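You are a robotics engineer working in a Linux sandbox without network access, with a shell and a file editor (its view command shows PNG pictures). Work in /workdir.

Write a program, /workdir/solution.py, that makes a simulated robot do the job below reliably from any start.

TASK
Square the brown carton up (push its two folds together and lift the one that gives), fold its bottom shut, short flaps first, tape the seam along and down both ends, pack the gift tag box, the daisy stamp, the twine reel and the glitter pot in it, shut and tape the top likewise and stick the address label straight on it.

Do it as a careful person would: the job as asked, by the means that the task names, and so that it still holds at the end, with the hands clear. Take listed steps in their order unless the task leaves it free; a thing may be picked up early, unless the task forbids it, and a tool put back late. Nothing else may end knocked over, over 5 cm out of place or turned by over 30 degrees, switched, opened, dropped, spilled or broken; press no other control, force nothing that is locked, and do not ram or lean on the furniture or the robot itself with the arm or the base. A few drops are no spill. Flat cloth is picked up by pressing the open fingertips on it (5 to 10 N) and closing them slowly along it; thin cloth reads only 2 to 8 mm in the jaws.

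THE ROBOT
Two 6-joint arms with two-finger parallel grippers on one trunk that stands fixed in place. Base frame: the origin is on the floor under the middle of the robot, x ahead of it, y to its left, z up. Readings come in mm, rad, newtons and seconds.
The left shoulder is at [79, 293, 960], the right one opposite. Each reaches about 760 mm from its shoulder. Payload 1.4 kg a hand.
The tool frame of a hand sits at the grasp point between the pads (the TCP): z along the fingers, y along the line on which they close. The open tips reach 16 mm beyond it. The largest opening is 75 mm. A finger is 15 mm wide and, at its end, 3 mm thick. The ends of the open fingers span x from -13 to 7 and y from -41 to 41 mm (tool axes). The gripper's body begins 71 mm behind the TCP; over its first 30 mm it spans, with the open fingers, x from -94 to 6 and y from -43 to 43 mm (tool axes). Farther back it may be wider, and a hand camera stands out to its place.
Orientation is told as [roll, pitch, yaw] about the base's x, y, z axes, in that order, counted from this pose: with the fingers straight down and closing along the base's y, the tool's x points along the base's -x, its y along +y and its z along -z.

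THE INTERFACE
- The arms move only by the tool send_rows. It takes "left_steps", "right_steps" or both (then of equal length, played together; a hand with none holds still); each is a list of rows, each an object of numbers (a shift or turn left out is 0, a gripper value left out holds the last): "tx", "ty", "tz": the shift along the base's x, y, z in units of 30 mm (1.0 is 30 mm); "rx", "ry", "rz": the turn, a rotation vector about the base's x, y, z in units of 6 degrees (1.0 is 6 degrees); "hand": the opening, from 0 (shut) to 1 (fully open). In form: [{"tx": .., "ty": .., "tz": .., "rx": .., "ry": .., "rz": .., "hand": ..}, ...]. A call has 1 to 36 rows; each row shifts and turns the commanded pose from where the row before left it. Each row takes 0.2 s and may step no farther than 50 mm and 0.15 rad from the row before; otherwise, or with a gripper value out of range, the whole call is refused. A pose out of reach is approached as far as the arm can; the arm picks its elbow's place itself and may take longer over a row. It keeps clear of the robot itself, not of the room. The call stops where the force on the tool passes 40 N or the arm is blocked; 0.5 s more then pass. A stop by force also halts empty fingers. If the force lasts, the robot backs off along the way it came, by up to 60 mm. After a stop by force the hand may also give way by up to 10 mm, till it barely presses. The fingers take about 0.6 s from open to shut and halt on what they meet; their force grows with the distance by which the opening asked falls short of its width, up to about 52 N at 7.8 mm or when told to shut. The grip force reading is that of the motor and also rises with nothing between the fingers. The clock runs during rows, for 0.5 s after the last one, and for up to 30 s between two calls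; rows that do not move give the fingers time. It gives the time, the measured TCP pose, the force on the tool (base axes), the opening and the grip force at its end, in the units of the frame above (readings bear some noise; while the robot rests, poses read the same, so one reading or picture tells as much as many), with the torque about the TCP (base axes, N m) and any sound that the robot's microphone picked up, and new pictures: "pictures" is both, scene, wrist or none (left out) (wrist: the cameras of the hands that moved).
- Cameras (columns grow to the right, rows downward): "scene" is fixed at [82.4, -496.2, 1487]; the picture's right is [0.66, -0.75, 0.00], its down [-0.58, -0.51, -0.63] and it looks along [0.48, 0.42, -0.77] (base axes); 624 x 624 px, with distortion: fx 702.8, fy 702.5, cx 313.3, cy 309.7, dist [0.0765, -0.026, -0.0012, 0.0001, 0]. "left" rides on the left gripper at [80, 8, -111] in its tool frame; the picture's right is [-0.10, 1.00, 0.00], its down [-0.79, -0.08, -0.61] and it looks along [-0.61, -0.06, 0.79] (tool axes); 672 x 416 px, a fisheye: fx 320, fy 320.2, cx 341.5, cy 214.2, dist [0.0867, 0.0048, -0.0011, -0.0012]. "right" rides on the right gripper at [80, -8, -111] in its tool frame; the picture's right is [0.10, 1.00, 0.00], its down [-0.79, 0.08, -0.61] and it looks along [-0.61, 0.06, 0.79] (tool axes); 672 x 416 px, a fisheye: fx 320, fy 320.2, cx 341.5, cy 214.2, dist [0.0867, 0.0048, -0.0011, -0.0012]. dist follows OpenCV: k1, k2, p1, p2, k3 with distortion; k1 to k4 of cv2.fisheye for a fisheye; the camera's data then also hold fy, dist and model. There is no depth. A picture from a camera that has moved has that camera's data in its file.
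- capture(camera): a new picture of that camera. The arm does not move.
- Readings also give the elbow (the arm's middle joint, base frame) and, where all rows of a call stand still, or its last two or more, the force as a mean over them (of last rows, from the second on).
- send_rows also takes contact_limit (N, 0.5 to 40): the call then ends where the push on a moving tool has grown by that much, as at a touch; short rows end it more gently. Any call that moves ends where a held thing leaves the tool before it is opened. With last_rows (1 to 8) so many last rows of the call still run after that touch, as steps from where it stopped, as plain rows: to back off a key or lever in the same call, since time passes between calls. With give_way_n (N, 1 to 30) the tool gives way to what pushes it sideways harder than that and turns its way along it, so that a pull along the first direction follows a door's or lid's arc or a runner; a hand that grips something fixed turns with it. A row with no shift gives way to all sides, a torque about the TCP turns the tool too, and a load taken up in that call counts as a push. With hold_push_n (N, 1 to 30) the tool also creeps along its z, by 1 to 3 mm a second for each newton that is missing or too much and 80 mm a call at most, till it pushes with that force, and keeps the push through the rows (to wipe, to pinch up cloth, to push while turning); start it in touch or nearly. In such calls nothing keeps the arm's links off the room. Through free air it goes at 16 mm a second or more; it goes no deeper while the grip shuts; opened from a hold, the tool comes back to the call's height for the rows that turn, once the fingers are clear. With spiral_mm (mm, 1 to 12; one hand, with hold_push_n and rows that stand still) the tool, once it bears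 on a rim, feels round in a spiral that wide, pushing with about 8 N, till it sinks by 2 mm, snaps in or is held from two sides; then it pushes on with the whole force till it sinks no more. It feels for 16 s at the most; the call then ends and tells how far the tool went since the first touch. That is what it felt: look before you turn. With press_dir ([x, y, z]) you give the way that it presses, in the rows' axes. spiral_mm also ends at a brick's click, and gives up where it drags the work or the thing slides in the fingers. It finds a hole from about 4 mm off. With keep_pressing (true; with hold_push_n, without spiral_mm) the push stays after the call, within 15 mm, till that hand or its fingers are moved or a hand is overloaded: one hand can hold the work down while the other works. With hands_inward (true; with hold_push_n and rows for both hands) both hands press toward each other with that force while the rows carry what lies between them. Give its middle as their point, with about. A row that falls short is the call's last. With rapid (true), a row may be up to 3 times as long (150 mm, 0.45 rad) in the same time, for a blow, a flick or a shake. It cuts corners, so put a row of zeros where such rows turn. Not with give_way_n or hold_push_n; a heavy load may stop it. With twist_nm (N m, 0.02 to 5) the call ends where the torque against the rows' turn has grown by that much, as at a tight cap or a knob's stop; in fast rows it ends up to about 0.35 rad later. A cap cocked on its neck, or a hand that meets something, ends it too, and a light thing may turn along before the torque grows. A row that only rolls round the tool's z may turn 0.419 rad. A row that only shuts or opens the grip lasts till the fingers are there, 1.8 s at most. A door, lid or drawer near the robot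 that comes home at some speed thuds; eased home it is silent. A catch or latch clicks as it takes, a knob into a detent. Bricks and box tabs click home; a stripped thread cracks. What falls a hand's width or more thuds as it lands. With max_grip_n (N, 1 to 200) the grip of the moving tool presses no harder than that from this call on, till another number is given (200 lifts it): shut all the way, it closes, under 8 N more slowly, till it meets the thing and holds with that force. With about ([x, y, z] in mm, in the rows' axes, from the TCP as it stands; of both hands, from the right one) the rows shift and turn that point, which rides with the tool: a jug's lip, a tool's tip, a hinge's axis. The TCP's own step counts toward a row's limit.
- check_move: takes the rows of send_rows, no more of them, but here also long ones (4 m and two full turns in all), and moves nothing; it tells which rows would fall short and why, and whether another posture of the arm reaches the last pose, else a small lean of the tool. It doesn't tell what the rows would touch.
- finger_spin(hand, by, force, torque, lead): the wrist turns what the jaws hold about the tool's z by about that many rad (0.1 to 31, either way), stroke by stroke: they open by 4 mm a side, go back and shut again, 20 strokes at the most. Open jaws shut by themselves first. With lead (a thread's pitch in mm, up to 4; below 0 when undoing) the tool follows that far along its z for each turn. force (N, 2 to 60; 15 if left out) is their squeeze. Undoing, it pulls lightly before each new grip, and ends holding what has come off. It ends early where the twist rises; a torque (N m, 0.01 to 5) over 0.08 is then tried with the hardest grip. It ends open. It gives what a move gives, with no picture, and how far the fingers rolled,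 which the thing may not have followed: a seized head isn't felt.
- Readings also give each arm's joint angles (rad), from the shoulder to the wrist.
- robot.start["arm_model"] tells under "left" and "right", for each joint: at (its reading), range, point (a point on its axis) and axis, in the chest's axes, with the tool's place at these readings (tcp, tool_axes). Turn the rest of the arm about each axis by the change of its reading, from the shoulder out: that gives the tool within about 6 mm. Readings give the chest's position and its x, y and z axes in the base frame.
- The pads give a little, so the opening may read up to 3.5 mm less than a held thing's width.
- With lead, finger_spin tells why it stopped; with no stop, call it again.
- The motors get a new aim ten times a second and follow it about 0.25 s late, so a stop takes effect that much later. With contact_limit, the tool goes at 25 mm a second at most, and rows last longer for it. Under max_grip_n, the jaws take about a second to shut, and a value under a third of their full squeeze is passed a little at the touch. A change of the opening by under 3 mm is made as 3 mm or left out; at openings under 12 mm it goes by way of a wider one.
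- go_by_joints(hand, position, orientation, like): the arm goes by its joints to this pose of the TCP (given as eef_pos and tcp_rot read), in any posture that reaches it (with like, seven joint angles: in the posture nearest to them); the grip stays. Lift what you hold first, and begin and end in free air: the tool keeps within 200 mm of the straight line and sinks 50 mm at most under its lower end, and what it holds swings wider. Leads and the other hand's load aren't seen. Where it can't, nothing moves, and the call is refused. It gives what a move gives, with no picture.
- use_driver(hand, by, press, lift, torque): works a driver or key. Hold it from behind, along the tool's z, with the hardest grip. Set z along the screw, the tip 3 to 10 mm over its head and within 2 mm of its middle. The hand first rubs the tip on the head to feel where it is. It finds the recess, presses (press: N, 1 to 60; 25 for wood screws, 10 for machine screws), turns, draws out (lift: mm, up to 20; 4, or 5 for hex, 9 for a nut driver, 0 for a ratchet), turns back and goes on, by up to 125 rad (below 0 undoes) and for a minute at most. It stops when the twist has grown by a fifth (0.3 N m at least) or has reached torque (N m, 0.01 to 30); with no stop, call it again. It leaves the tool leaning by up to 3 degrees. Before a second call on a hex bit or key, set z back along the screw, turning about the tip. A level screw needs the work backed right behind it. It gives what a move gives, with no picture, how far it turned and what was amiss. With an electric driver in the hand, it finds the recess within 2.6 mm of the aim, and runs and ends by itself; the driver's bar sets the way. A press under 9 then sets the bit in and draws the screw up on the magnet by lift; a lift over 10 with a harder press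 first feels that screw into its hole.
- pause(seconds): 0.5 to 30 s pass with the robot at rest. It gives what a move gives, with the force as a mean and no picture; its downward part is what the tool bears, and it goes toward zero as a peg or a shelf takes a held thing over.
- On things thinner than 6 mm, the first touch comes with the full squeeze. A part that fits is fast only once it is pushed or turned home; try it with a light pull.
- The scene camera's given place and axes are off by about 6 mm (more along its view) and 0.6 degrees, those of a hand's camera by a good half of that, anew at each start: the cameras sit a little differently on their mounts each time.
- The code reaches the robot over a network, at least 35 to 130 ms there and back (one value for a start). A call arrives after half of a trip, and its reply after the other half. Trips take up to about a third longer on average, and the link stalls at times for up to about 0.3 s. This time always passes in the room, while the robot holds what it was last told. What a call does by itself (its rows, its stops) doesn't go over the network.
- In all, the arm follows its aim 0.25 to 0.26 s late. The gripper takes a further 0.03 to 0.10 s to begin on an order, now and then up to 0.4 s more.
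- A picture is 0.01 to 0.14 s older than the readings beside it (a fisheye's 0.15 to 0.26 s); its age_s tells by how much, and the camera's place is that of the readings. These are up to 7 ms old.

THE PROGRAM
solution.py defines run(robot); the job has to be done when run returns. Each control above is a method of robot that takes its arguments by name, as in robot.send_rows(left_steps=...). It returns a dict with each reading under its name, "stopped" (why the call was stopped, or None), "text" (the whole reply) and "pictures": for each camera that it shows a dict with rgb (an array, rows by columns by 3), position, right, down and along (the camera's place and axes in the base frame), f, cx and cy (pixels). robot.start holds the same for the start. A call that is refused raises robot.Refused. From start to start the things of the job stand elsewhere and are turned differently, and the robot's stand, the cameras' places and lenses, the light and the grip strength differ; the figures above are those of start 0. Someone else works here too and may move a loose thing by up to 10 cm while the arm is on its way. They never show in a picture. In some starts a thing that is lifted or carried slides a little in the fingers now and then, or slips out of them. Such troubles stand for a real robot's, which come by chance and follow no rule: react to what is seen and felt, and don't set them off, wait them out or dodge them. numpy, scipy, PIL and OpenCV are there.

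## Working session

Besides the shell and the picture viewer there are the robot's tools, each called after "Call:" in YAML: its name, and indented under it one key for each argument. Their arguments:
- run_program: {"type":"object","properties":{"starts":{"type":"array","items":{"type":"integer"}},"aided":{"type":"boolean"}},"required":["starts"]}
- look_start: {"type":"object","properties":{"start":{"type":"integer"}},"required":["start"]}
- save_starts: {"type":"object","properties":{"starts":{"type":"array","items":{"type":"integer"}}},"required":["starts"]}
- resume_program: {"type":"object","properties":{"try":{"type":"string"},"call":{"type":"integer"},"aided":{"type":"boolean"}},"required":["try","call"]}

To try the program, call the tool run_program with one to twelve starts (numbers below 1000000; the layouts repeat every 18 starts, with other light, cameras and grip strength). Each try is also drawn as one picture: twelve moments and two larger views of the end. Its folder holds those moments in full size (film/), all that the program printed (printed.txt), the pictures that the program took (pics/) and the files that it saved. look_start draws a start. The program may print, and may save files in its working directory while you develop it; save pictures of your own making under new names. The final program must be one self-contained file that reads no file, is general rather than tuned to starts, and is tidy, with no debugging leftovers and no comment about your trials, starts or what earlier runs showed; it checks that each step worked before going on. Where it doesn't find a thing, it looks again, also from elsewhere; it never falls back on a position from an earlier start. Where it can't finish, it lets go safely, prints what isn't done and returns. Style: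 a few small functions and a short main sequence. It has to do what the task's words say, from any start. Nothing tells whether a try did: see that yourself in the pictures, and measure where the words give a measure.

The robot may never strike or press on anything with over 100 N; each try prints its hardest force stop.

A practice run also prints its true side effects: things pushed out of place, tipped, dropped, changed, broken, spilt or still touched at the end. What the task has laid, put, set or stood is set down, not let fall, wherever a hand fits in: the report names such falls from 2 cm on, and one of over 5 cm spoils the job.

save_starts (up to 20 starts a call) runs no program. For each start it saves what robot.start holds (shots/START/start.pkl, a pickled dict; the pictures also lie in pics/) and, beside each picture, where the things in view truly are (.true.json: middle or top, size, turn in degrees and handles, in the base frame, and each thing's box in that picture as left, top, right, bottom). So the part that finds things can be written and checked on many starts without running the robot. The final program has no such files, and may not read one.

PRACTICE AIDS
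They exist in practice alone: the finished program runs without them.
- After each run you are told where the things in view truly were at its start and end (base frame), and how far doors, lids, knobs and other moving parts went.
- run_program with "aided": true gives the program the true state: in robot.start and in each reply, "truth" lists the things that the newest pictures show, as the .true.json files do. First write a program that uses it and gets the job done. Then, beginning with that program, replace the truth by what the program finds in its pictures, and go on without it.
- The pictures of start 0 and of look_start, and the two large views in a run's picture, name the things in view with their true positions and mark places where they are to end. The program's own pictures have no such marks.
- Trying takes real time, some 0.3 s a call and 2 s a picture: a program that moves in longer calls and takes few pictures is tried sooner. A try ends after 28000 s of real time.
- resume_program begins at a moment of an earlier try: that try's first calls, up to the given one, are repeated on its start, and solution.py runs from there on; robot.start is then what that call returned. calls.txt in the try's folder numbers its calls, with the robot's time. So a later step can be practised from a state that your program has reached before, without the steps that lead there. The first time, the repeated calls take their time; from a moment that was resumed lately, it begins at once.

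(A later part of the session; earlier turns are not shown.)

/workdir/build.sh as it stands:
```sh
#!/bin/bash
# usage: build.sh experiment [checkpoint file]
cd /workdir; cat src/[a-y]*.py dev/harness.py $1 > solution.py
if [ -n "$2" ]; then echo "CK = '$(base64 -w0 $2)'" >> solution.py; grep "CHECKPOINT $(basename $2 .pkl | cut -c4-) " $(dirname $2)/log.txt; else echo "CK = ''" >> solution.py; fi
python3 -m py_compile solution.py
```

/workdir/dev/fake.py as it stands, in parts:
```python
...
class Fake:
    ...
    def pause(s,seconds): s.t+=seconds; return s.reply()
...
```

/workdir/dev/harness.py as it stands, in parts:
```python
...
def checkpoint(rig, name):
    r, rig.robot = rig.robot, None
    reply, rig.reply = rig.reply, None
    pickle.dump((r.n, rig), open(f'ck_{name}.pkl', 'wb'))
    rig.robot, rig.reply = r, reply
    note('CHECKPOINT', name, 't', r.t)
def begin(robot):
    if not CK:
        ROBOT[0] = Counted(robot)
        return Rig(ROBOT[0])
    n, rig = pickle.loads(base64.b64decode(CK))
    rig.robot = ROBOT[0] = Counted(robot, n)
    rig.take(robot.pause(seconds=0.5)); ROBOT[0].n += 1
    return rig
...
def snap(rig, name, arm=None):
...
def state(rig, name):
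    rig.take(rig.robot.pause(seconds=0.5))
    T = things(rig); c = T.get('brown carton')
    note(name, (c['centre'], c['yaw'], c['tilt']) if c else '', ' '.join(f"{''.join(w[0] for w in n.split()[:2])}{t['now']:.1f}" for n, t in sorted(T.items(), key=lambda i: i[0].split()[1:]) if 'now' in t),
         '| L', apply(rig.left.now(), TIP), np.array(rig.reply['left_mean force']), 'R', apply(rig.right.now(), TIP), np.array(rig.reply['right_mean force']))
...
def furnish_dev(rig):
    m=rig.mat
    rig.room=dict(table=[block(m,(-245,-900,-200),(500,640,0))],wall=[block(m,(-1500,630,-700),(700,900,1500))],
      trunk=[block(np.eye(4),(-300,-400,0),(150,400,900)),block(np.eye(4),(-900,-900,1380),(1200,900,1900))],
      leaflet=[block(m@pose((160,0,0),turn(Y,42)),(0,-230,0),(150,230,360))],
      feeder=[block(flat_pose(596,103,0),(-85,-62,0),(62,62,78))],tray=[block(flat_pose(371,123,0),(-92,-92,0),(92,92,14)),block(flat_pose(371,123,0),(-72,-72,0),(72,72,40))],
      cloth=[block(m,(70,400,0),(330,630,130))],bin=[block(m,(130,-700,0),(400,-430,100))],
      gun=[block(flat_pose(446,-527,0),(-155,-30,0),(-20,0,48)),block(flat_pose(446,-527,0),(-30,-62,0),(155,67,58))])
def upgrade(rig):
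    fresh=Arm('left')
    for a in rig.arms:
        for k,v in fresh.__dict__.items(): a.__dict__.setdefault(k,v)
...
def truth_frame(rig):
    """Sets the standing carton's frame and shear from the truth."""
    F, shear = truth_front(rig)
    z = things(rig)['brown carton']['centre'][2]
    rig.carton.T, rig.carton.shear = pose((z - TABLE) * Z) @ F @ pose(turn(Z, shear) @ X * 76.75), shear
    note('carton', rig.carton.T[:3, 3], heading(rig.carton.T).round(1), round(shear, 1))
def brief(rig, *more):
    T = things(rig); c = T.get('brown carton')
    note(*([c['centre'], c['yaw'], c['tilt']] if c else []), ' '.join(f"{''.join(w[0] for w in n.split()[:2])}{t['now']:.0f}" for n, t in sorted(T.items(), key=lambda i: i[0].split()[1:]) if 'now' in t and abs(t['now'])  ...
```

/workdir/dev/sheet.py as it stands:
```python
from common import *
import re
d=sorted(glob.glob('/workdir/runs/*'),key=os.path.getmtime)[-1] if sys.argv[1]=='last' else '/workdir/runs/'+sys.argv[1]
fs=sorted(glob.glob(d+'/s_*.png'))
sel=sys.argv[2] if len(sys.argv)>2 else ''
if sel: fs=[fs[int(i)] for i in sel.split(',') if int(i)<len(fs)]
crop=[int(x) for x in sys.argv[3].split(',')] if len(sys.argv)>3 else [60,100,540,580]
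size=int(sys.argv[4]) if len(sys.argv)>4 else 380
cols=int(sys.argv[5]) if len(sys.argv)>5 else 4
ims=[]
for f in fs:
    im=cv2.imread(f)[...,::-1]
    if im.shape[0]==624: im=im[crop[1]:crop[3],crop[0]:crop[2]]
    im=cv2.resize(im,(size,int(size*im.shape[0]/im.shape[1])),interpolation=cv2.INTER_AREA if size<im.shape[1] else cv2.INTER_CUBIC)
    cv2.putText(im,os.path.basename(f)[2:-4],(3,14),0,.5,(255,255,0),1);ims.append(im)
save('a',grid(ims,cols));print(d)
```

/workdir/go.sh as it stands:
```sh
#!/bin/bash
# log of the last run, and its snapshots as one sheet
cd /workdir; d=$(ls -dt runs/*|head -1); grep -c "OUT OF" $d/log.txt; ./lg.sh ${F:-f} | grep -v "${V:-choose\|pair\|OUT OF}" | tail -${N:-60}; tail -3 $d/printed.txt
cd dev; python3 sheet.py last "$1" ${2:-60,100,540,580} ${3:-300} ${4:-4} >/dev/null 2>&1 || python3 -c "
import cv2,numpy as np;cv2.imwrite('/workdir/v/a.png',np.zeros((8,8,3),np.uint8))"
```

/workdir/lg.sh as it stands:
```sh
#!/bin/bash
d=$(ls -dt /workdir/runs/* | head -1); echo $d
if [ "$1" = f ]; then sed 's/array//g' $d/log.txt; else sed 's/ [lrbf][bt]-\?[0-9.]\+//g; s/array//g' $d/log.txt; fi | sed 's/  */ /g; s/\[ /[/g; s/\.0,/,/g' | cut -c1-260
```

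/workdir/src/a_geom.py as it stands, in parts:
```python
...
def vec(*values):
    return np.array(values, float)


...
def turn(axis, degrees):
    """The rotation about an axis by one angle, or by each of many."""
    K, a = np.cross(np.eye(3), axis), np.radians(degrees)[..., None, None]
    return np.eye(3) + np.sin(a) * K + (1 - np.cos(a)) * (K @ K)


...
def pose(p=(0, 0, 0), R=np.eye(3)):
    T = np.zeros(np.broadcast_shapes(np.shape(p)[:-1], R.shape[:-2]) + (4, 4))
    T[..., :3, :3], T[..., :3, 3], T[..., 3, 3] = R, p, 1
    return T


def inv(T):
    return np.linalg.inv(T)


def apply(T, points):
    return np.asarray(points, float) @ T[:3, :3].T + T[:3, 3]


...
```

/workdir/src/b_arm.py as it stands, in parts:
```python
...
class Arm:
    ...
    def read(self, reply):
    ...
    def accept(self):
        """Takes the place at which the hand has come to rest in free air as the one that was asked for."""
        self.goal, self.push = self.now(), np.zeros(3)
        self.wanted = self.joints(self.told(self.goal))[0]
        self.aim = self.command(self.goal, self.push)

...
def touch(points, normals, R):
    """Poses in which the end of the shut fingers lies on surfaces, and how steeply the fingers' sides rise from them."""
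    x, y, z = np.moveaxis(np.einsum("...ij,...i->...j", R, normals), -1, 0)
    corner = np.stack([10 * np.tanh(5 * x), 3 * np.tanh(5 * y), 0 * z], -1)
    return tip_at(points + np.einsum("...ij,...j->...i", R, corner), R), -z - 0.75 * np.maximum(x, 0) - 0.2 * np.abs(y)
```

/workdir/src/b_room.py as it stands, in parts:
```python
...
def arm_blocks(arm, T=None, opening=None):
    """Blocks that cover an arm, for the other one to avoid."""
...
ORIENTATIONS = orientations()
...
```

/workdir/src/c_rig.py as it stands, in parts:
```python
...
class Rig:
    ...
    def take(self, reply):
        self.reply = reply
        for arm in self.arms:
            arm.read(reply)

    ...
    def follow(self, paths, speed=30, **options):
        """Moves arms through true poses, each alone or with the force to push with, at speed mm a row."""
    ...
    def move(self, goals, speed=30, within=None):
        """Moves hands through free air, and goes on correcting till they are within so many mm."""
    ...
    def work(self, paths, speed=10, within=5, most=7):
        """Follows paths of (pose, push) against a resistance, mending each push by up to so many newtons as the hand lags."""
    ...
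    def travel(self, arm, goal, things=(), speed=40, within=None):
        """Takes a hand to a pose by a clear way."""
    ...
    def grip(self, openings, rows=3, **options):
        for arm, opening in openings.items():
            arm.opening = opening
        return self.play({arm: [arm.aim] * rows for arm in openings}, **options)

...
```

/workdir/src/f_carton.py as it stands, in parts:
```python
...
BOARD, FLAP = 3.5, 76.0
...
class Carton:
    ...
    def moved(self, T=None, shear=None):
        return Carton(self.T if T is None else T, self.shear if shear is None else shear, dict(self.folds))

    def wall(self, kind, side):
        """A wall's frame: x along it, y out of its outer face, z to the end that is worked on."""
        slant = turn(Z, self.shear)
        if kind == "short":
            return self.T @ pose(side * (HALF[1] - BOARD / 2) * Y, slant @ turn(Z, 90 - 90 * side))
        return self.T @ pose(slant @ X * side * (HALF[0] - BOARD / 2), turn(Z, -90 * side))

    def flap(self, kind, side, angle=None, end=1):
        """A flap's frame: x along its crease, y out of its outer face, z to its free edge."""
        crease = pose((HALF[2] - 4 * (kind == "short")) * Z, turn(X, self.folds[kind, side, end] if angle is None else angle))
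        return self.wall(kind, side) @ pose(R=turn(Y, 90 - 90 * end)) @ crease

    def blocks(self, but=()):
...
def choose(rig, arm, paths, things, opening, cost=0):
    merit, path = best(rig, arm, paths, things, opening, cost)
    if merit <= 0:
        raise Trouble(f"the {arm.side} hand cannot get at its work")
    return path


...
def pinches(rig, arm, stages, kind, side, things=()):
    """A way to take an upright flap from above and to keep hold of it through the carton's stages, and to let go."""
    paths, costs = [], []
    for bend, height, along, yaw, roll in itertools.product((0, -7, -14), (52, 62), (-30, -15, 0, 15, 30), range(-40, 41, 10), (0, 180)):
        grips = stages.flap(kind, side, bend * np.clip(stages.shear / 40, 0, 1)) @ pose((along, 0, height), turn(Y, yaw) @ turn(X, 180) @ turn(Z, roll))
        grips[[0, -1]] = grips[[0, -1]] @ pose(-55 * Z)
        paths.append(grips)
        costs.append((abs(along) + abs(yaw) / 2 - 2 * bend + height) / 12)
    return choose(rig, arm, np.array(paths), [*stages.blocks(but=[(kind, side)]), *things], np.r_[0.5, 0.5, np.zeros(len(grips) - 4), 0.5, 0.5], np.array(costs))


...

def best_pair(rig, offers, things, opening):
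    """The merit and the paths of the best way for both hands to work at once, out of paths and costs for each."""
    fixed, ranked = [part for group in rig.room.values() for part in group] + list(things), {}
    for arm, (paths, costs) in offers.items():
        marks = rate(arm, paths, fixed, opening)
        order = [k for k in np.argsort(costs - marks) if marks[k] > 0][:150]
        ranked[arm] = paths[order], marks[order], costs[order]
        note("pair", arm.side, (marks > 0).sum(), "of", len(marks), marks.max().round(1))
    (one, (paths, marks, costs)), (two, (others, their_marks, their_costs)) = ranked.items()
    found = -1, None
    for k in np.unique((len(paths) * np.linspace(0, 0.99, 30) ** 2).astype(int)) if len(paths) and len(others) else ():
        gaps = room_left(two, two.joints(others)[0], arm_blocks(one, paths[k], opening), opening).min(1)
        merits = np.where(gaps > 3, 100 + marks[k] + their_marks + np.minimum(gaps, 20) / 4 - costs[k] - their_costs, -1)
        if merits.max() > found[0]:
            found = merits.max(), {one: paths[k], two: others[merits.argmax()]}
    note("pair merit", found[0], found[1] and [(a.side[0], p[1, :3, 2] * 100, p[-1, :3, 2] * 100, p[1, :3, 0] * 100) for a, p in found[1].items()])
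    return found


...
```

Call:
resume_program:
  try: "runs/040_start16"
  call: 106
  aided: true

```text
start 16: the program crashed; ended at 275 s after 75 calls; force stops 0; side effects: carton back bottom is still touched; carton front bottom is still touched; picture: runs/047_start16/film.png
truly, at the start (base frame, mm): brown carton middle [425.0, -140.0, 742.0], turned -90.0 degrees; gift tag box middle [422.0, 160.0, 758.0], turned -90.0 degrees; brown carton inside top [380.0, -140.0, 818.0], turned -90.0 degrees; daisy stamp middle [338.0, 83.0, 756.0], turned -90.0 degrees; twine reel middle [338.0, 167.0, 761.0], turned -90.0 degrees; glitter pot middle [422.0, 75.0, 761.0], turned -90.0 degrees; address label middle [579.0, 105.0, 815.0], turned -90.0 degrees; brown carton left bottom flap middle [340.0, -110.0, 748.0], turned to 0.0 degrees (shut 90.0, open 0.0); brown carton front bottom flap middle [336.0, -140.0, 742.0], turned to 0.0 degrees (shut 90.0, open 0.0); picking tray middle [380.0, 125.0, 746.0], turned -90.0 degrees; brown carton left wall middle [425.0, -110.0, 748.0], turned to 2.0 degrees (shut 90.0, open 0.0); brown carton back bottom flap middle [336.0, -290.0, 751.0], turned to 0.0 degrees (shut 90.0, open 0.0); brown carton left top flap middle [510.0, -110.0, 748.0], turned to 0.0 degrees (shut 90.0, open 0.0); brown carton back wall middle [425.0, -290.0, 751.0], turned to 178.0 degrees (shut 90.0, open 0.0); brown carton front top flap middle [514.0, -140.0, 742.0], turned to 0.0 degrees (shut 90.0, open 0.0); brown carton right bottom flap middle [340.0, -320.0, 744.0], turned to -0.0 degrees (shut 90.0, open 0.0)
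truly, at the end (base frame, mm): brown carton middle [304.0, -120.0, 867.0], turned -85.0 degrees; gift tag box middle [422.0, 160.0, 758.0], turned -90.0 degrees; brown carton inside top [380.0, -114.0, 911.0], turned -85.0 degrees; daisy stamp middle [338.0, 83.0, 756.0], turned -90.0 degrees; twine reel middle [338.0, 167.0, 761.0], turned -90.0 degrees; glitter pot middle [422.0, 75.0, 761.0], turned -90.0 degrees; address label middle [579.0, 105.0, 815.0], turned -90.0 degrees; brown carton front bottom flap middle [305.0, -120.0, 955.0], turned to 1.4 degrees (shut 90.0, open 0.0); brown carton back bottom flap middle [456.0, -113.0, 955.0], turned to 1.5 degrees (shut 90.0, open 0.0); brown carton right bottom flap middle [388.0, -187.0, 924.0], turned to 73.4 degrees (shut 90.0, open 0.0); brown carton back wall middle [457.0, -113.0, 866.0], turned to 92.3 degrees (shut 90.0, open 0.0); brown carton left bottom flap middle [373.0, -40.0, 937.0], turned to 51.8 degrees (shut 90.0, open 0.0); brown carton right wall middle [390.0, -223.0, 866.0], turned to 87.7 degrees (shut 90.0, open 0.0); brown carton left wall middle [372.0, -10.0, 866.0], turned to 87.7 degrees (shut 90.0, open 0.0); brown carton front top flap middle [304.0, -120.0, 778.0], turned to 0.0 degrees (shut 90.0, open 0.0); brown carton back top flap middle [457.0, -113.0, 778.0], turned to 1.0 degrees (shut 90.0, open 0.0)
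truly, parts that move: brown carton left bottom flap turns from 90 (shut) to 0 (open) degrees: 0 at the start, 0 to 101.3 on the way, 51.8 at the end; brown carton front bottom flap turns from 90 (shut) to 0 (open) degrees: 0 at the start, -0.3 to 3.2 on the way, 1.4 at the end; brown carton left wall turns from 90 (shut) to 0 (open) degrees: 2 at the start, 2 to 89.4 on the way, 87.7 at the end; brown carton back bottom flap turns from 90 (shut) to 0 (open) degrees: 0 at the start, -0.5 to 5.7 on the way, 1.5 at the end; brown carton left top flap turns from 90 (shut) to 0 (open) degrees: 0 at the start, -1.4 to 0 on the way, -1.3 at the end; brown carton back wall turns from 90 (shut) to 0 (open) degrees: 178 at the start, 90.6 to 178 on the way, 92.3 at the end; brown carton front top flap turns from 90 (shut) to 0 (open) degrees: 0 at the start, -10 to 1.7 on the way, 0 at the end; brown carton right bottom flap turns from 90 (shut) to 0 (open) degrees: -0 at the start, -0.1 to 140.5 on the way, 73.4 at the end
Traceback (most recent call last):
  File "solution.py", line 1152, in run
    fold_long(rig,carton)
    ~~~~~~~~~^^^^^^^^^^^^
  File "solution.py", line 979, in fold_long
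    rig.work({arm: list(zip(plans[arm], sweep_pushes(carton, "long", side, angles, radius)))[1:-2] for arm, side in sides.items()})
    ~~~~~~~~^^^^^^^^^^^^^^^^^^^^^^^^^^^^^^^^^^^^^^^^^^^^^^^^^^^^^^^^^^^^^^^^^^^^^^^^^^^^^^^^^^^^^^^^^^^^^^^^^^^^^^^^^^^^^^^^^^^^^^^
  File "solution.py", line 466, in work
    raise Trouble(f"a hand was stopped at work: {stopped}")
job.Trouble: a hand was stopped at work: stopped in row 1 (right hand): the arm was blocked (hand on something outside); the commanded pose is now the measured one
```

```bash
cd /workdir; ./go.sh
```

```text
5
/workdir/runs/047_start16
[109] carton [351.4 -125.4 866. ] 7.0 -1.3
[112] [283, -131, 866.0] -83.0 90 lw89 r [-0.2 1.1 -1.9] [0. 0. 0.] l [0.2 0.4 -0.4] [0.2 -2. -6. ]
[113] [283, -131, 866.0] -83.0 90 rb12 lw89 r [-0.2 0.3 -0.6] [-0.2 3.7 -1.6] l [1.2 0.8 0.6] [0.6 -5.3 -6.1]
[116] [282, -131, 867.0] -84.0 90 rb29 lw89 r [-2.3 4.6 0.7] [-0.7 5.4 -3.2] l [0.9 0.4 -0.2] [0.8 -4.8 -5.9]
[119] [282, -129, 868.0] -84.0 90 lb2 rb55 lw89 r [1.9 1.6 4.2] [-0.4 6.4 -3.4] l [1. -1.9 0.1] [1.1 -4.5 -6. ]
[120] [285, -131, 866.0] -82.0 90 rb70 lw88 r [-0.4 -4.5 -1.2] [-0.3 5.4 -3.4] l [0.5 0.8 -0.3] [1.1 -3.7 -6.1]
[121] [285, -131, 866.0] -82.0 90 rb86 lw88 r [-0.4 -3.9 -2.2] [-0.2 3.6 -3.8] l [-0.1 1. -0.4] [1.1 -2.4 -6.1]
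[123] [285, -131, 866.0] -82.0 90 rb104 lw88 r [-2.3 -3.4 -1.5] [-0.1 1.4 -4.4] l [-0.5 0.2 -0.1] [0.9 -0.9 -6.2]
[124] [285, -131, 866.0] -82.0 90 rb122 lw88 r [1.5 -3.7 0.7] [-0.1 -0.2 -4. ] l [-0.5 0.1 -0. ] [0.7 0.3 -6.2]
[125] [285, -131, 866.0] -82.0 90 rb140 lw88 r [2.1 -1. 0.1] [0.1 -1.8 -2.8] l [-1.3 -0.1 -0.1] [0.6 1.4 -6.2]
[126] folded ([285, -131, 866.0], -82, 90) lb1 rb140 fb0 bb-0 rt1 ft2 rw88 lw88 bw92 | L [348.2 -15.5 953.8] [3.3 -3.8 11.6] R [360.6 -182. 872.7] [-2.1 0.3 2.8]
[128] free ([285, -131, 866.0], -82, 90) lb0.7 rb73.4 bb-0.5 fb0.0 lt-1.3 rt1.1 lw87.6 rw87.6 bw92.4 | L [347.4 -15.6 953.3] [0.6 -0.1 3.3] R [364.6 -174.5 953. ] [-0.3 0.9 -2.1]
[131] carton [352.4 -125.5 866. ] 8.0 -2.4
[131] CHECKPOINT one t 198.7
[139] [285, -129, 866.0] -82.0 90 rb73 lw87 l [2.2 -0.7 1.5] [0. 0. 0.] r [-0.2 1.1 1.3] [0. 0. 0.]
[140] [285, -129, 866.0] -82.0 90 lb18 rb73 lw87 l [-2.7 -2.3 -2.3] [0.6 -3.5 -1. ] r [0.1 0.9 1.8] [-0.3 3.5 0.1]
[143] [284, -130, 867.0] -81.0 90 lb38 rb73 lw87 l [0.8 -3.5 4.5] [0.2 -5.1 -2.1] r [-0.4 1.1 1.5] [-0.3 3.6 0.7]
[146] [283, -130, 866.0] -81.0 90 lb57 rb73 lw87 l [0.9 1. 0.8] [0.4 -6.1 -2.1] r [-1.3 0.5 -0.2] [-0.5 3.4 1.2]
[149] [283, -130, 866.0] -80.0 90 lb71 rb73 lw87 l [2.4 3.9 -2. ] [0.7 -4. -2.9] r [0.2 0.2 0.4] [-0.7 2.6 1.2]
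[150] [283, -130, 866.0] -81.0 90 lb86 rb73 lw87 l [1.4 3.3 -2. ] [0.8 -2.2 -3.4] r [0.8 -0.2 0.1] [-0.5 1.4 1.3]
[151] [283, -129, 866.0] -81.0 90 lb101 rb73 lw87 l [0.4 2.5 -1.7] [0.9 -0.5 -3.4] r [1.5 -0.7 -0.6] [-0.4 1.2 1.3]
[152] folded ([283, -129, 866.0], -81, 90) lb101 rb73 bb-0 fb-0 rt1 lt-1 rw87 lw87 bw93 | L [343. -87.2 906.6] [-0.5 0.9 2.4] R [366. -233.5 902.6] [0. -1.9 -0.2]
[154] free ([283, -129, 866.0], -81, 90) lb51.7 rb73.4 bb-0.5 fb-0.3 rt1.0 lt-1.3 rw87.5 lw87.5 bw92.5 | L [341.5 -63.4 968.2] [3. -2.7 0.7] R [369.5 -255.5 915.8] [-2.7 2.3 -0.2]
[155] carton [350.3 -122.3 866. ] 9.0 -2.5
[155] CHECKPOINT shorts t 237.2
[166] [283, -129, 866.0] -81.0 90 rb73 lb52 lw87 l [0.3 0.1 0.3] [0. 0. 0.] r [-1.2 -0.6 3.1] [0. 0. 0.]
[169] [285, -122, 866.0] -85.0 90 fb3 bb6 rb74 lb52 lw89 l [14.1 4.4 5.5] [7. 0.6 -0.4] r [-13.6 -0.3 0.8] [-6.6 -1.8 0.1]
[172] [288, -122, 866.0] -86.0 90 fb3 bb6 rb74 lb52 lw89 l [29. 9.1 0.1] [9.6 0.4 -3. ] r [-37.6 0.1 -8.8] [-9.5 -2. -2.1]
[175] [288, -122, 866.0] -86.0 90 fb3 bb6 rb74 lb52 lw89 l [43.5 13.8 -1.8] [8.7 0.3 -5.2] r [-52.5 -1.4 -22.9] [-8.8 -1.8 -4.2]
[178] [291, -122, 866.0] -86.0 90 fb3 bb6 rb73 lb52 ft-2 lw89 l [51.5 16.9 -8.3] [7.6 0.7 -6.1] r [-66.2 -2.8 -42. ] [-7.5 -1.9 -5.8]
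  File "solution.py", line 466, in work
    raise Trouble(f"a hand was stopped at work: {stopped}")
job.Trouble: a hand was stopped at work: stopped in row 1 (right hand): the arm was blocked (hand on something outside); the commanded pose is now the measured one
```

View /workdir/v/a.png

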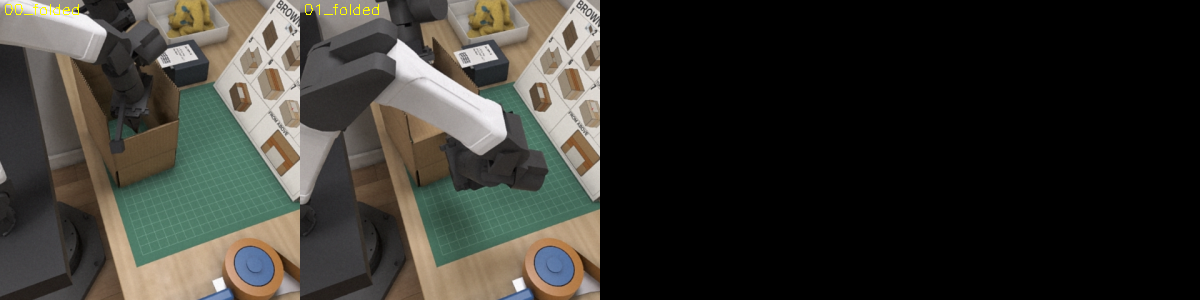

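```bash
cd /workdir; cat > dev/e5.py <<'E'

def run(robot):
    rig=begin(robot); upgrade(rig); furnish_dev(rig)
    L,R=rig.arms
    carton=rig.carton
    L.accept();R.accept()
    A=L.goal[:3,:3]
    def at(a):
        f=carton.flap('short',1,a); return touch(apply(f,(0,2,58)),f[:3,1],A)[0],-f[:3,1]*3.5*(a>75)
    for hold in (0,5,30,90,0):
        rig.follow({L:[at(a) for a in (55,70,85,102)]},speed=10)
        brief(rig,'at',L.force)
        for k in range(0,hold,30): rig.take(rig.robot.pause(seconds=min(hold,30)))
        state(rig,f'held {hold}')
        rig.follow({L:[at(a) for a in (85,70,55,42)]},speed=10)
        brief(rig,'rest')
    rig.take(rig.robot.pause(seconds=30)); brief(rig,'30 s later')
E
./build.sh dev/e5.py runs/047_start16/ck_shorts.pkl
```

```text
[155] CHECKPOINT shorts t 237.2
```

Call:
resume_program:
  try: "runs/047_start16"
  call: 155
  aided: true

```text
start 16: the program ran to its end; ended at 426 s after 22 calls; force stops 0; side effects: none; picture: runs/048_start16/film.png
truly, at the start (base frame, mm): brown carton middle [425.0, -140.0, 742.0], turned -90.0 degrees; gift tag box middle [422.0, 160.0, 758.0], turned -90.0 degrees; brown carton inside top [380.0, -140.0, 818.0], turned -90.0 degrees; daisy stamp middle [338.0, 83.0, 756.0], turned -90.0 degrees; twine reel middle [338.0, 167.0, 761.0], turned -90.0 degrees; glitter pot middle [422.0, 75.0, 761.0], turned -90.0 degrees; address label middle [579.0, 105.0, 815.0], turned -90.0 degrees; brown carton left bottom flap middle [340.0, -110.0, 748.0], turned to 0.0 degrees (shut 90.0, open 0.0); brown carton front bottom flap middle [336.0, -140.0, 742.0], turned to 0.0 degrees (shut 90.0, open 0.0); picking tray middle [380.0, 125.0, 746.0], turned -90.0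 degrees; brown carton left wall middle [425.0, -110.0, 748.0], turned to 2.0 degrees (shut 90.0, open 0.0); brown carton back bottom flap middle [336.0, -290.0, 751.0], turned to 0.0 degrees (shut 90.0, open 0.0); brown carton left top flap middle [510.0, -110.0, 748.0], turned to 0.0 degrees (shut 90.0, open 0.0); brown carton back wall middle [425.0, -290.0, 751.0], turned to 178.0 degrees (shut 90.0, open 0.0); brown carton front top flap middle [514.0, -140.0, 742.0], turned to 0.0 degrees (shut 90.0, open 0.0); brown carton right bottom flap middle [340.0, -320.0, 744.0], turned to -0.0 degrees (shut 90.0, open 0.0)
truly, at the end (base frame, mm): brown carton middle [284.0, -137.0, 866.0], turned -81.0 degrees; gift tag box middle [422.0, 160.0, 758.0], turned -90.0 degrees; brown carton inside top [360.0, -125.0, 911.0], turned -81.0 degrees; daisy stamp middle [338.0, 83.0, 756.0], turned -90.0 degrees; twine reel middle [338.0, 167.0, 761.0], turned -90.0 degrees; glitter pot middle [422.0, 75.0, 761.0], turned -90.0 degrees; address label middle [579.0, 105.0, 815.0], turned -90.0 degrees; brown carton left bottom flap middle [347.0, -58.0, 929.0], turned to 66.0 degrees (shut 90.0, open 0.0); brown carton right wall middle [377.0, -234.0, 866.0], turned to 87.2 degrees (shut 90.0, open 0.0); brown carton right bottom flap middle [373.0, -198.0, 924.0], turned to 73.1 degrees (shut 90.0, open 0.0); brown carton left wall middle [344.0, -23.0, 866.0], turned to 87.2 degrees (shut 90.0, open 0.0); brown carton front bottom flap middle [283.0, -137.0, 955.0], turned to -0.5 degrees (shut 90.0, open 0.0); brown carton back bottom flap middle [437.0, -120.0, 955.0], turned to -0.4 degrees (shut 90.0, open 0.0); brown carton right top flap middle [377.0, -234.0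, 782.0], turned to 0.9 degrees (shut 90.0, open 0.0); brown carton back wall middle [437.0, -120.0, 866.0], turned to 92.8 degrees (shut 90.0, open 0.0); brown carton left top flap middle [344.0, -23.0, 782.0], turned to -1.1 degrees (shut 90.0, open 0.0)
truly, parts that move: brown carton left bottom flap turns from 90 (shut) to 0 (open) degrees: 0 at the start, 0 to 110.4 on the way, 66 at the end; brown carton front bottom flap turns from 90 (shut) to 0 (open) degrees: 0 at the start, -0.5 to 0 on the way, -0.5 at the end; brown carton left wall turns from 90 (shut) to 0 (open) degrees: 2 at the start, 2 to 89.4 on the way, 87.2 at the end; brown carton back bottom flap turns from 90 (shut) to 0 (open) degrees: 0 at the start, -0.5 to 0 on the way, -0.4 at the end; brown carton left top flap turns from 90 (shut) to 0 (open) degrees: 0 at the start, -1.4 to 0 on the way, -1.1 at the end; brown carton back wall turns from 90 (shut) to 0 (open) degrees: 178 at the start, 90.6 to 178 on the way, 92.8 at the end; brown carton front top flap turns from 90 (shut) to 0 (open) degrees: 0 at the start, 0 to 1.7 on the way, 1.7 at the end; brown carton right bottom flap turns from 90 (shut) to 0 (open) degrees: -0 at the start, -0.1 to 140.5 on the way, 73.1 at the end
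```

```bash
cd /workdir; ./go.sh | cut -c1-200
```

```text
0
/workdir/runs/048_start16
[157] [283, -131, 866.0] -81.0 90 lb104 rb73 lw88 at [-1.4 1.6 3.3]
[158] held 0 ([283, -131, 866.0], -81, 90) lb104.0 rb73.4 fb-0.4 bb-0.5 lt-1.3 rt1.0 lw87.5 rw87.5 bw92.5 | L [339. -75.1 908.8] [-0.5 0.1 3.9] R [369.7 -255.6 916. ] [-2.6 2.1 0.2]
[159] [284, -134, 866.0] -81.0 90 lb57 rb73 lw87 rest
[160] [284, -135, 866.0] -81.0 90 lb104 rb73 lw88 at [0.7 -0.9 4.6]
[162] held 5 ([284, -135, 866.0], -81, 90) lb104.8 rb73.3 fb-0.4 bb-0.4 lt-1.3 rt1.0 lw87.5 rw87.5 bw92.5 | L [339.2 -76.2 909.2] [-0.5 -0.1 4. ] R [370.3 -256. 916.3] [-2.5 1.9 0.2]
[163] [284, -137, 866.0] -81.0 90 lb62 rb73 lw87 rest
[164] [284, -136, 866.0] -81.0 90 lb105 rb73 lw88 at [-1. 0.5 4.2]
[166] held 30 ([284, -136, 866.0], -81, 90) lb107.6 rb73.2 fb-0.5 bb-0.4 lt-1.2 rt1.0 lw87.4 rw87.4 bw92.6 | L [338. -74.8 907.6] [-0.5 0. 3.8] R [370.1 -256.3 915.6] [-1.1 0.8 0.5]
[167] [284, -138, 866.0] -81.0 90 lb64 rb73 lw87 rest
[168] [284, -137, 866.0] -81.0 90 lb106 rb73 lw87 at [2.6 -2.2 4.4]
[172] held 90 ([284, -136, 866.0], -81, 90) lb110.4 rb73.1 fb-0.5 bb-0.4 lt-1.1 rt0.9 lw87.3 rw87.3 bw92.7 | L [338.5 -75. 904.9] [-0.3 -0.7 3.3] R [370.4 -257.1 914.6] [-0.3 0.7 0.2]
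[173] [284, -137, 866.0] -81.0 90 lb66 rb73 lw87 rest
[174] [284, -137, 866.0] -81.0 90 lb106 rb73 lw88 at [0.1 -0.7 4.7]
[175] held 0 ([284, -137, 866.0], -81, 90) lb106.4 rb73.1 fb-0.5 bb-0.4 lt-1.1 rt0.9 lw87.5 rw87.5 bw92.5 | L [339.2 -75.2 908.6] [0.2 -0.5 4. ] R [370.4 -257.1 914.6] [-0.4 0.3 0.1]
[176] [284, -137, 866.0] -81.0 90 lb66 rb73 lw87 rest
[177] [284, -137, 866.0] -81.0 90 lb66 rb73 lw87 30 s later
```

```bash
cd /workdir; python3 - <<'E'
s=open('src/f_carton.py').read()
i=s.index('def best_pair(')
s=s[:i]+'''def hold_flap(rig, arm, carton, kind, side):
    """Pinches an upright flap, to hold the carton by."""
    plan = pinches(rig, arm, carton.moved(np.array([carton.T] * 4)), kind, side, arm_blocks(rig.other(arm)))
    rig.grip({arm: 0.5})
    rig.travel(arm, plan[0], carton.blocks(), within=2)
    rig.move({arm: plan[1]}, speed=12)
    rig.grip({arm: 0}, rows=5)
    arm.accept()


def let_go(rig, arm, opening=0.5, back=55):
    """Opens the fingers and draws the hand back along them."""
    rig.follow({arm: [arm.goal]})
    rig.grip({arm: opening})
    rig.move({arm: arm.goal @ pose(-back * Z)}, speed=15)


def sweep(rig, arm, carton, kind, side, angles, radius):
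    """The best way for shut fingers to come to a flap, to sweep it through these angles and to draw back."""
    frames, paths, costs = carton.flap(kind, side, angles), [], []
    ends = ORIENTATIONS[ORIENTATIONS[:, 2, 2] < (-0.8 if kind == "short" else -0.5)]
    for along, lean in itertools.product((-25, 0, 25), (0, 20, 35, 50)):
        axes = turn(frames[0, :3, 0], -lean * (1 - angles / angles.max())) @ ends[:, None]
        points = (frames @ pose(vec([along, 20, radius + 15], *[[along, 2, radius]] * (len(angles) - 2), [along, 22, radius])))[:, :3, 3]
        path, slopes = touch(points, frames[:, :3, 1], axes)
        rises = -np.einsum("nki,ki->nk", axes[..., 2], frames[:, :3, 2])
        path[..., :3, 3] += (np.maximum(-slopes, 0) * (FLAP - radius) / np.maximum(rises, 0.3))[..., None] * frames[:, :3, 1]
        paths.append(path)
        costs.append(abs(along) / 8 + (40 if kind == "short" else 4) * np.maximum(0.25 - slopes[:, 1:4], 0).max(1) + 10 * np.maximum(0.1 - slopes[:, 5:], 0).max(1))
    stages = carton.moved()
    stages.folds[kind, side, 1] = angles + (2 if kind == "short" else 6)
    return choose(rig, arm, np.concatenate(paths), stages.blocks() + arm_blocks(rig.other(arm)), 0, np.concatenate(costs))


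def fold(rig, arm, carton, kind, side, press, backed=True):
    """Sweeps a flap over and lets its crease set, while the other hand holds the carton down. Returns the way back."""
    to, radius = (150, 58) if kind == "short" else (90, 65)
    angles = np.r_[0, np.linspace(0, to, int(to / 16) + 1), to * 0.75, to * 0.6]
    plan, other = sweep(rig, arm, carton, kind, side, angles, radius), rig.other(arm)
    rig.grip({arm: 0})
    rig.travel(arm, plan[0], carton.blocks(), within=2)
    pushes = -carton.flap(kind, side, angles)[:, :3, 1] * np.interp(angles, (0, 15, 90), (0, 3.5, 4.5))[:, None]
    backing = (2 * carton.wall(kind, side)[:3, 1] - pushes * (1, 1, 0)) * backed - press * Z
    rig.work({arm: list(zip(plan, pushes))[1:-2], other: [(other.goal, push) for push in backing[1:-2]]})
    rig.take(rig.robot.pause(seconds=5))
    snap(rig, "folded")
    carton.folds[kind, side, 1] = 0.59 * to
    return plan[-2:]


def fold_end(rig, carton, first):
    """Folds the four upper flaps, the short ones first. The second hand begins with its short flap in a pinch."""
    second = rig.other(first)
    rig.follow({first: fold(rig, first, carton, "short", -first.sign, 6)}, speed=12)
    truth_frame(rig)
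    hold_flap(rig, first, carton, "long", -1)
    let_go(rig, second)
    checkpoint(rig, "one")
    rig.follow({second: fold(rig, second, carton, "short", -second.sign, 8)}, speed=12)
    truth_frame(rig)
    checkpoint(rig, "shorts")
    back = fold(rig, second, carton, "long", 1, 6)
    carton.folds["long", 1, 1] = 90
    rig.follow({second: [(second.goal, -10 * Z)]})
    let_go(rig, first)
    truth_frame(rig)
    rig.follow({first: fold(rig, first, carton, "long", -1, 12, False), second: back}, speed=12)
    carton.folds["long", 1, 1] = 53
'''
s=s.replace('''    for bend, height, along, yaw, roll in itertools.product((0, -7, -14), (52, 62), (-30, -15, 0, 15, 30), range(-40, 41, 10), (0, 180)):''',
'''    middle = 0 if kind == "short" else side * arm.sign * 55
    for bend, height, along, yaw, roll in itertools.product((0, -7, -14), (52, 62), (-30, -15, 0, 15, 30), range(-50, 51, 10), (0, 180)):''')
s=s.replace("@ pose((along, 0, height), turn(Y, yaw)","@ pose((middle + along, 0, height), turn(Y, yaw)")
open('src/f_carton.py','w').write(s)
E
cat > dev/e3.py <<'E'

def run(robot):
    rig=begin(robot); upgrade(rig); furnish_dev(rig)
    L,R=rig.arms
    carton=rig.carton
    L.accept();R.accept()
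    F=carton.wall('short',1)
    rig.follow({L:[F@pose(R=turn(Z,7))@inv(F)@L.goal]},speed=8); L.accept()
    truth_frame(rig)
    fold_end(rig,carton,R)
    truth_frame(rig)
    snap(rig,'longs')
    checkpoint(rig,'longs')
E
./build.sh dev/e3.py runs/040_start16/ck_square.pkl; cd dev; python3 fake.py
```

```text
[106] CHECKPOINT square t 168.2
choose right 28 of 7776 mark 3.4 cost 0.0 along [ 26.8  71.8 -64.2] cam [-45.2 -49.4 -74.2]
choose right 99 of 660 mark 1.4 cost 5.2 along [ -1.8  34.2 -94. ] cam [  4.9 -93.8 -34.2]
choose left 8 of 7776 mark 3.3 cost 0.0 along [-17.9 -90.9 -37.6] cam [ -3.3  38.7 -92.1]
choose left 90 of 23904 mark 4.4 cost 1.7 along [  6.5 -86.4 -50. ] cam [-67.9  32.9 -65.6]
choose right 2033 of 23904 mark 6.1 cost 0.0 along [ 41.9  64.1 -64.3] cam [ 38.9 -76.6 -51.1]
robot time 131.5 cpu 8.306857585906982 bad 0
```

Call:
resume_program:
  try: "runs/040_start16"
  call: 106
  aided: true

```text
start 16: the program ran to its end; ended at 319 s after 109 calls; force stops 0; side effects: none; picture: runs/049_start16/film.png
truly, at the start (base frame, mm): brown carton middle [425.0, -140.0, 742.0], turned -90.0 degrees; gift tag box middle [422.0, 160.0, 758.0], turned -90.0 degrees; brown carton inside top [380.0, -140.0, 818.0], turned -90.0 degrees; daisy stamp middle [338.0, 83.0, 756.0], turned -90.0 degrees; twine reel middle [338.0, 167.0, 761.0], turned -90.0 degrees; glitter pot middle [422.0, 75.0, 761.0], turned -90.0 degrees; address label middle [579.0, 105.0, 815.0], turned -90.0 degrees; brown carton left bottom flap middle [340.0, -110.0, 748.0], turned to 0.0 degrees (shut 90.0, open 0.0); brown carton front bottom flap middle [336.0, -140.0, 742.0], turned to 0.0 degrees (shut 90.0, open 0.0); picking tray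 middle [380.0, 125.0, 746.0], turned -90.0 degrees; brown carton left wall middle [425.0, -110.0, 748.0], turned to 2.0 degrees (shut 90.0, open 0.0); brown carton back bottom flap middle [336.0, -290.0, 751.0], turned to 0.0 degrees (shut 90.0, open 0.0); brown carton left top flap middle [510.0, -110.0, 748.0], turned to 0.0 degrees (shut 90.0, open 0.0); brown carton back wall middle [425.0, -290.0, 751.0], turned to 178.0 degrees (shut 90.0, open 0.0); brown carton front top flap middle [514.0, -140.0, 742.0], turned to 0.0 degrees (shut 90.0, open 0.0); brown carton right bottom flap middle [340.0, -320.0, 744.0], turned to -0.0 degrees (shut 90.0, open 0.0)
truly, at the end (base frame, mm): brown carton middle [354.0, -131.0, 866.0], turned -70.0 degrees; gift tag box middle [422.0, 160.0, 758.0], turned -90.0 degrees; brown carton inside top [426.0, -104.0, 911.0], turned -70.0 degrees; daisy stamp middle [338.0, 83.0, 756.0], turned -90.0 degrees; twine reel middle [338.0, 167.0, 761.0], turned -90.0 degrees; glitter pot middle [422.0, 75.0, 761.0], turned -90.0 degrees; address label middle [579.0, 105.0, 815.0], turned -90.0 degrees; brown carton front bottom flap middle [363.0, -128.0, 954.0], turned to 13.6 degrees (shut 90.0, open 0.0); brown carton back bottom flap middle [472.0, -94.0, 940.0], turned to 53.3 degrees (shut 90.0, open 0.0); brown carton left bottom flap middle [402.0, -44.0, 913.0], turned to 89.5 degrees (shut 90.0, open 0.0); brown carton right bottom flap middle [453.0, -171.0, 913.0], turned to 89.8 degrees (shut 90.0, open 0.0); brown carton back wall middle [501.0, -84.0, 866.0], turned to 92.6 degrees (shut 90.0, open 0.0); brown carton left wall middle [390.0, -7.0, 866.0], turned to 87.4 degrees (shut 90.0, open 0.0); brown carton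 right wall middle [465.0, -208.0, 866.0], turned to 87.4 degrees (shut 90.0, open 0.0); brown carton front top flap middle [354.0, -131.0, 778.0], turned to -0.2 degrees (shut 90.0, open 0.0); brown carton back top flap middle [495.0, -86.0, 778.0], turned to 7.8 degrees (shut 90.0, open 0.0)
truly, parts that move: brown carton left bottom flap turns from 90 (shut) to 0 (open) degrees: 0 at the start, 0 to 142.6 on the way, 89.5 at the end; brown carton front bottom flap turns from 90 (shut) to 0 (open) degrees: 0 at the start, -0.8 to 30 on the way, 13.6 at the end; brown carton left wall turns from 90 (shut) to 0 (open) degrees: 2 at the start, 2 to 89.1 on the way, 87.4 at the end; brown carton back bottom flap turns from 90 (shut) to 0 (open) degrees: 0 at the start, -0.5 to 90.4 on the way, 53.3 at the end; brown carton left top flap turns from 90 (shut) to 0 (open) degrees: 0 at the start, -1.4 to 0 on the way, -1.2 at the end; brown carton back wall turns from 90 (shut) to 0 (open) degrees: 178 at the start, 90.9 to 178 on the way, 92.6 at the end; brown carton front top flap turns from 90 (shut) to 0 (open) degrees: 0 at the start, -11.9 to 4.1 on the way, -0.2 at the end; brown carton right bottom flap turns from 90 (shut) to 0 (open) degrees: -0 at the start, -0.1 to 147.9 on the way, 89.8 at the end
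```

```bash
cd /workdir; ./go.sh | cut -c1-150 | sed 's/ l \[[^]]*\] \[[^]]*\]$//; s/ r \[[^]]*\] \[[^]]*\]$//'
```

```text
0
/workdir/runs/049_start16
[109] carton [351.4 -125.4 866. ] 7.0 -1.3
[112] [283, -131, 866.0] -83.0 90 lw89
[113] [283, -131, 866.0] -83.0 90 rb12 lw89
[116] [282, -131, 867.0] -84.0 90 rb27 lw89
[119] [283, -127, 869.0] -83.0 90 lb4 rb48 lw88
[122] [286, -131, 866.0] -82.0 90 rb67 lw87
[125] [286, -131, 866.0] -82.0 90 rb83 lw87
[126] [286, -131, 866.0] -82.0 90 rb98 lw87
[127] [286, -131, 866.0] -82.0 90 rb119 lw88
[130] [286, -131, 866.0] -82.0 90 rb140 lw88
[131] [286, -131, 866.0] -82.0 90 rb148 lw88
[133] folded ([286, -131, 866.0], -82, 90) rb148 lb1 fb0 bb-0 rt1 ft2 rw88 lw88 bw92 | L [348. -15.1 954.1] [-1.8 0.2 7.5] R [361.4 -190. 869. ] [-0.6
[135] carton [353.4 -125.8 866. ] 8.0 -2.6
[142] CHECKPOINT one t 217.1
[145] [286, -130, 866.0] -82.0 90 rb89 lw87 l [0.9 -0.6 -0.1] [0. 0. 0.]
[146] [286, -130, 866.0] -82.0 90 lb15 rb89 lw87 l [0.4 -3.9 2.2] [0.5 -3.6 -1.1]
[149] [286, -130, 866.0] -82.0 90 lb34 rb89 lw87 l [0.2 -5.8 6.4] [0.5 -6.3 -1.8]
[151] [286, -130, 866.0] -82.0 90 lb55 rb89 lw87 l [0.7 1.9 1.8] [0.3 -6.7 -1.8]
[154] [287, -130, 866.0] -82.0 90 lb67 rb89 lw87 l [1.5 6.1 -4.2] [0.5 -3.9 -2.4]
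[157] [288, -130, 866.0] -82.0 90 lb82 rb89 lw87 l [0.4 4.4 -2.1] [0.8 -0.7 -3.1]
[158] [288, -130, 866.0] -82.0 90 lb97 rb89 lw88 l [-1.2 2.6 -2.1] [0.8 1.2 -3.2]
[161] [288, -130, 866.0] -82.0 90 lb120 rb89 lw88 l [-0.3 -4.5 3.4] [0.1 1.1 -2.6]
[162] [288, -130, 866.0] -82.0 90 lb128 rb89 lw88 l [0.4 -2.7 -3. ] [-0.1 1.8 -1.6]
[163] [288, -130, 866.0] -82.0 90 lb142 rb89 lw88 l [-0.4 -0.6 -2.7] [-0.1 2.1 -1.2]
[165] folded ([288, -130, 866.0], -82, 90) lb143 fb-0 rb89 bb-0 lt-1 bt2 lw88 bw92 rw88 | L [341.3 -60.2 869.5] [-1.7 1. 1.4] R [285.3 -179.7 957.1] [
[167] carton [355.3 -123.3 866. ] 8.0 -1.5
[167] CHECKPOINT shorts t 253.3
[171] [289, -130, 866.0] -82.0 90 rb89 lb85 lw88 l [-0.5 -0. 1.9] [0. 0. 0.]
[174] [289, -129, 866.0] -82.0 90 bb12 rb88 lb85 lw88 l [-4.1 -1.1 2.8] [-4.3 -0.3 -0.3]
[177] [283, -130, 866.0] -82.0 89 bb24 fb2 rb88 lb85 lw88 l [-3.8 0.6 -3.3] [-6.1 -0.2 -2.1]
[180] [286, -130, 866.0] -82.0 90 bb54 lb86 rb89 bt4 lw87 l [8.6 0.9 -2.1] [-4.2 -0.3 -4.1]
[183] [289, -129, 866.0] -82.0 90 bb78 lb88 rb89 bt5 lw87 l [5.7 -1.5 7. ] [-1.2 -0.4 -4.4]
[184] [289, -129, 866.0] -82.0 90 bb90 lb90 rb90 bt6 lw87 l [2.3 -2. 1.8] [0.6 -0.3 -4.3]
[186] folded ([290, -129, 866.0], -82, 90) bb90 fb-1 lb90 rb90 bt6 ft-1 bw93 lw87 rw87 | L [371.7 -125.4 924.1] [0.1 0.8 6.2] R [286. -179.4 956.3] [-
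[191] carton [356.4 -123.8 866. ] 8.0 -2.6
[196] [288, -130, 866.0] -82.0 90 bb90 lb90 rb90 bt4 lw87
[198] [297, -128, 866.0] -82.0 90 bb90 fb10 lb90 rb90 bt11 lw87
[201] [309, -127, 866.0] -82.0 91 fb15 bb90 lb90 rb90 bt18 lw87
[204] [328, -125, 866.0] -77.0 90 fb26 lb94 bb90 rb92 lw88
[207] [340, -122, 866.0] -76.0 91 fb27 lb94 bb89 rb90 ft-7 lw87
[210] [348, -120, 865.0] -75.0 91 fb30 lb96 bb89 rb90 ft-12 bt19 lw87
[212] folded ([349, -120, 865.0], -75, 91) fb30 lb96 bb89 rb90 ft-12 bt19 lw87 bw93 rw87 | L [389. -111. 899.2] [7.1 2.7 3. ] R [360.5 -110.2 957.4] [
[214] carton [418.2 -110. 866. ] 20.0 -2.6
[215] longs ([354, -131, 866.0], -70, 90) fb14 bb53 lb90 rb90 ft-0 bt8 bw93 lw87 rw87 | L [399.5 -121.7 981.5] [-5.8 2.9 -1.2] R [317.9 -120.4 971.6] 
[215] CHECKPOINT longs t 318.9
```

View /workdir/v/a.png

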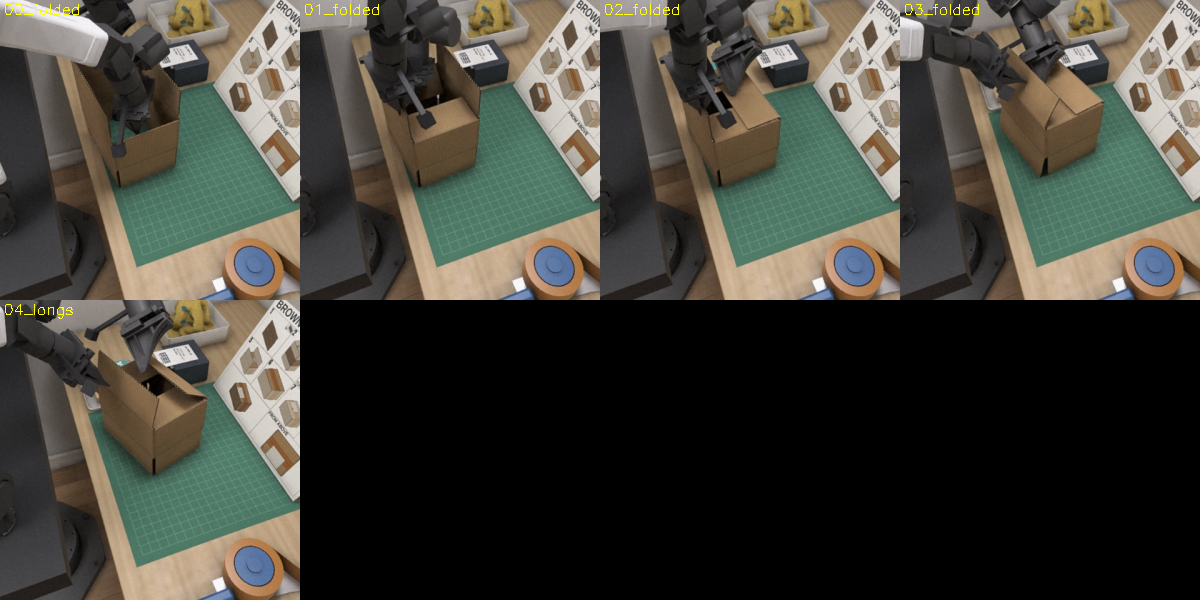

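```bash
cd /workdir; sed -n '/^19[2-9] /p;/^20[0-4] /p' runs/049_start16/trace.txt | sed 's/send_rows.*stopped=None//' | cut -c1-170; grep "^\[\(196\|198\|201\|204\)\]" runs/049_start16/log.txt | cut -c1-220
```

```text
192 t=290.5  R [300.0, -207.1, 1018.4] F[-1.4, 0.1, 0.1] w0.0 
193 t=293.3  R [269.1, -140.9, 1002.0] F[2.8, 1.7, 2.5] w0.0 
194 t=294.2  R [268.8, -140.7, 995.2] F[1.1, 0.5, 2.5] w0.0 
195 t=295.1  R [268.4, -141.1, 999.6] F[0.6, 1.3, 0.8] w0.0 
196 t=296.4  L [373.2, -112.7, 933.6] F[3.1, -0.2, 14.2] w0.0 R [285.9, -138.8, 981.3] F[-2.5, 0.7, 1.8] w0.0 
197 t=297.8  L [381.2, -111.2, 933.1] F[1.8, 1.2, 13.2] w0.0 R [304.7, -135.8, 977.7] F[-6.4, -1.8, -0.6] w0.0 
198 t=298.7  L [380.8, -111.2, 932.7] F[0.5, 2.0, 12.8] w0.0 R [304.9, -135.5, 977.8] F[-6.2, -2.9, -1.0] w0.0 
199 t=300.0  L [390.5, -110.0, 931.8] F[1.8, 1.9, 11.9] w0.0 R [319.6, -132.7, 970.3] F[-7.7, -1.8, 1.4] w0.0 
200 t=300.8  L [389.8, -110.6, 932.3] F[3.9, 1.3, 11.4] w0.0 R [320.1, -132.6, 970.2] F[-6.3, 0.0, 2.6] w0.0 
201 t=301.7  L [387.9, -111.1, 932.7] F[6.0, -0.1, 10.6] w0.0 R [321.2, -132.4, 970.2] F[-6.3, -2.0, 1.7] w0.0 
202 t=303.0  L [361.1, -108.1, 913.7] F[-0.6, 0.6, 9.0] w0.0 R [344.2, -128.3, 964.7] F[-4.3, -0.3, 4.0] w0.0 
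203 t=303.9  L [362.0, -107.8, 914.1] F[-0.2, 1.7, 7.5] w0.0 R [345.5, -127.8, 964.1] F[-3.3, -1.1, 4.8] w0.0 
204 t=304.8  L [363.0, -107.8, 915.1] F[1.8, 0.0, 5.8] w0.0 R [345.7, -127.7, 963.8] F[-2.3, 0.4, 5.4] w0.0 
[196] [288.0, -130.0, 866.0] -82.0 90 bb90 lb90 rb90 bt4 lw87 r [0.2 0.7 2.3] [0. 0. 0.] l [ 4.2 -0.8  0.9] [  0.   0. -12.]
[198] [297.0, -128.0, 866.0] -82.0 90 bb90 fb10 lb90 rb90 bt11 lw87 r [1.1 1.2 3.7] [ 2.9  0.5 -0. ] l [-3.7 -1.8  1.2] [  0.   -0.6 -12. ]
[201] [309.0, -127.0, 866.0] -82.0 91 fb15 bb90 lb90 rb90 bt18 lw87 r [3.1 0.7 2.8] [ 3.8  0.6 -0.7] l [-13.1  -2.9   1.9] [ -3.3  -0.9 -11. ]
[204] [328.0, -125.0, 866.0] -77.0 90 fb26 lb94 bb90 rb92 lw88 r [-5.  -1.4 -3.9] [ 2.6  0.5 -2.2] l [14.1 -7.5 23.7] [-2.5 -1.2 -6.6]
```

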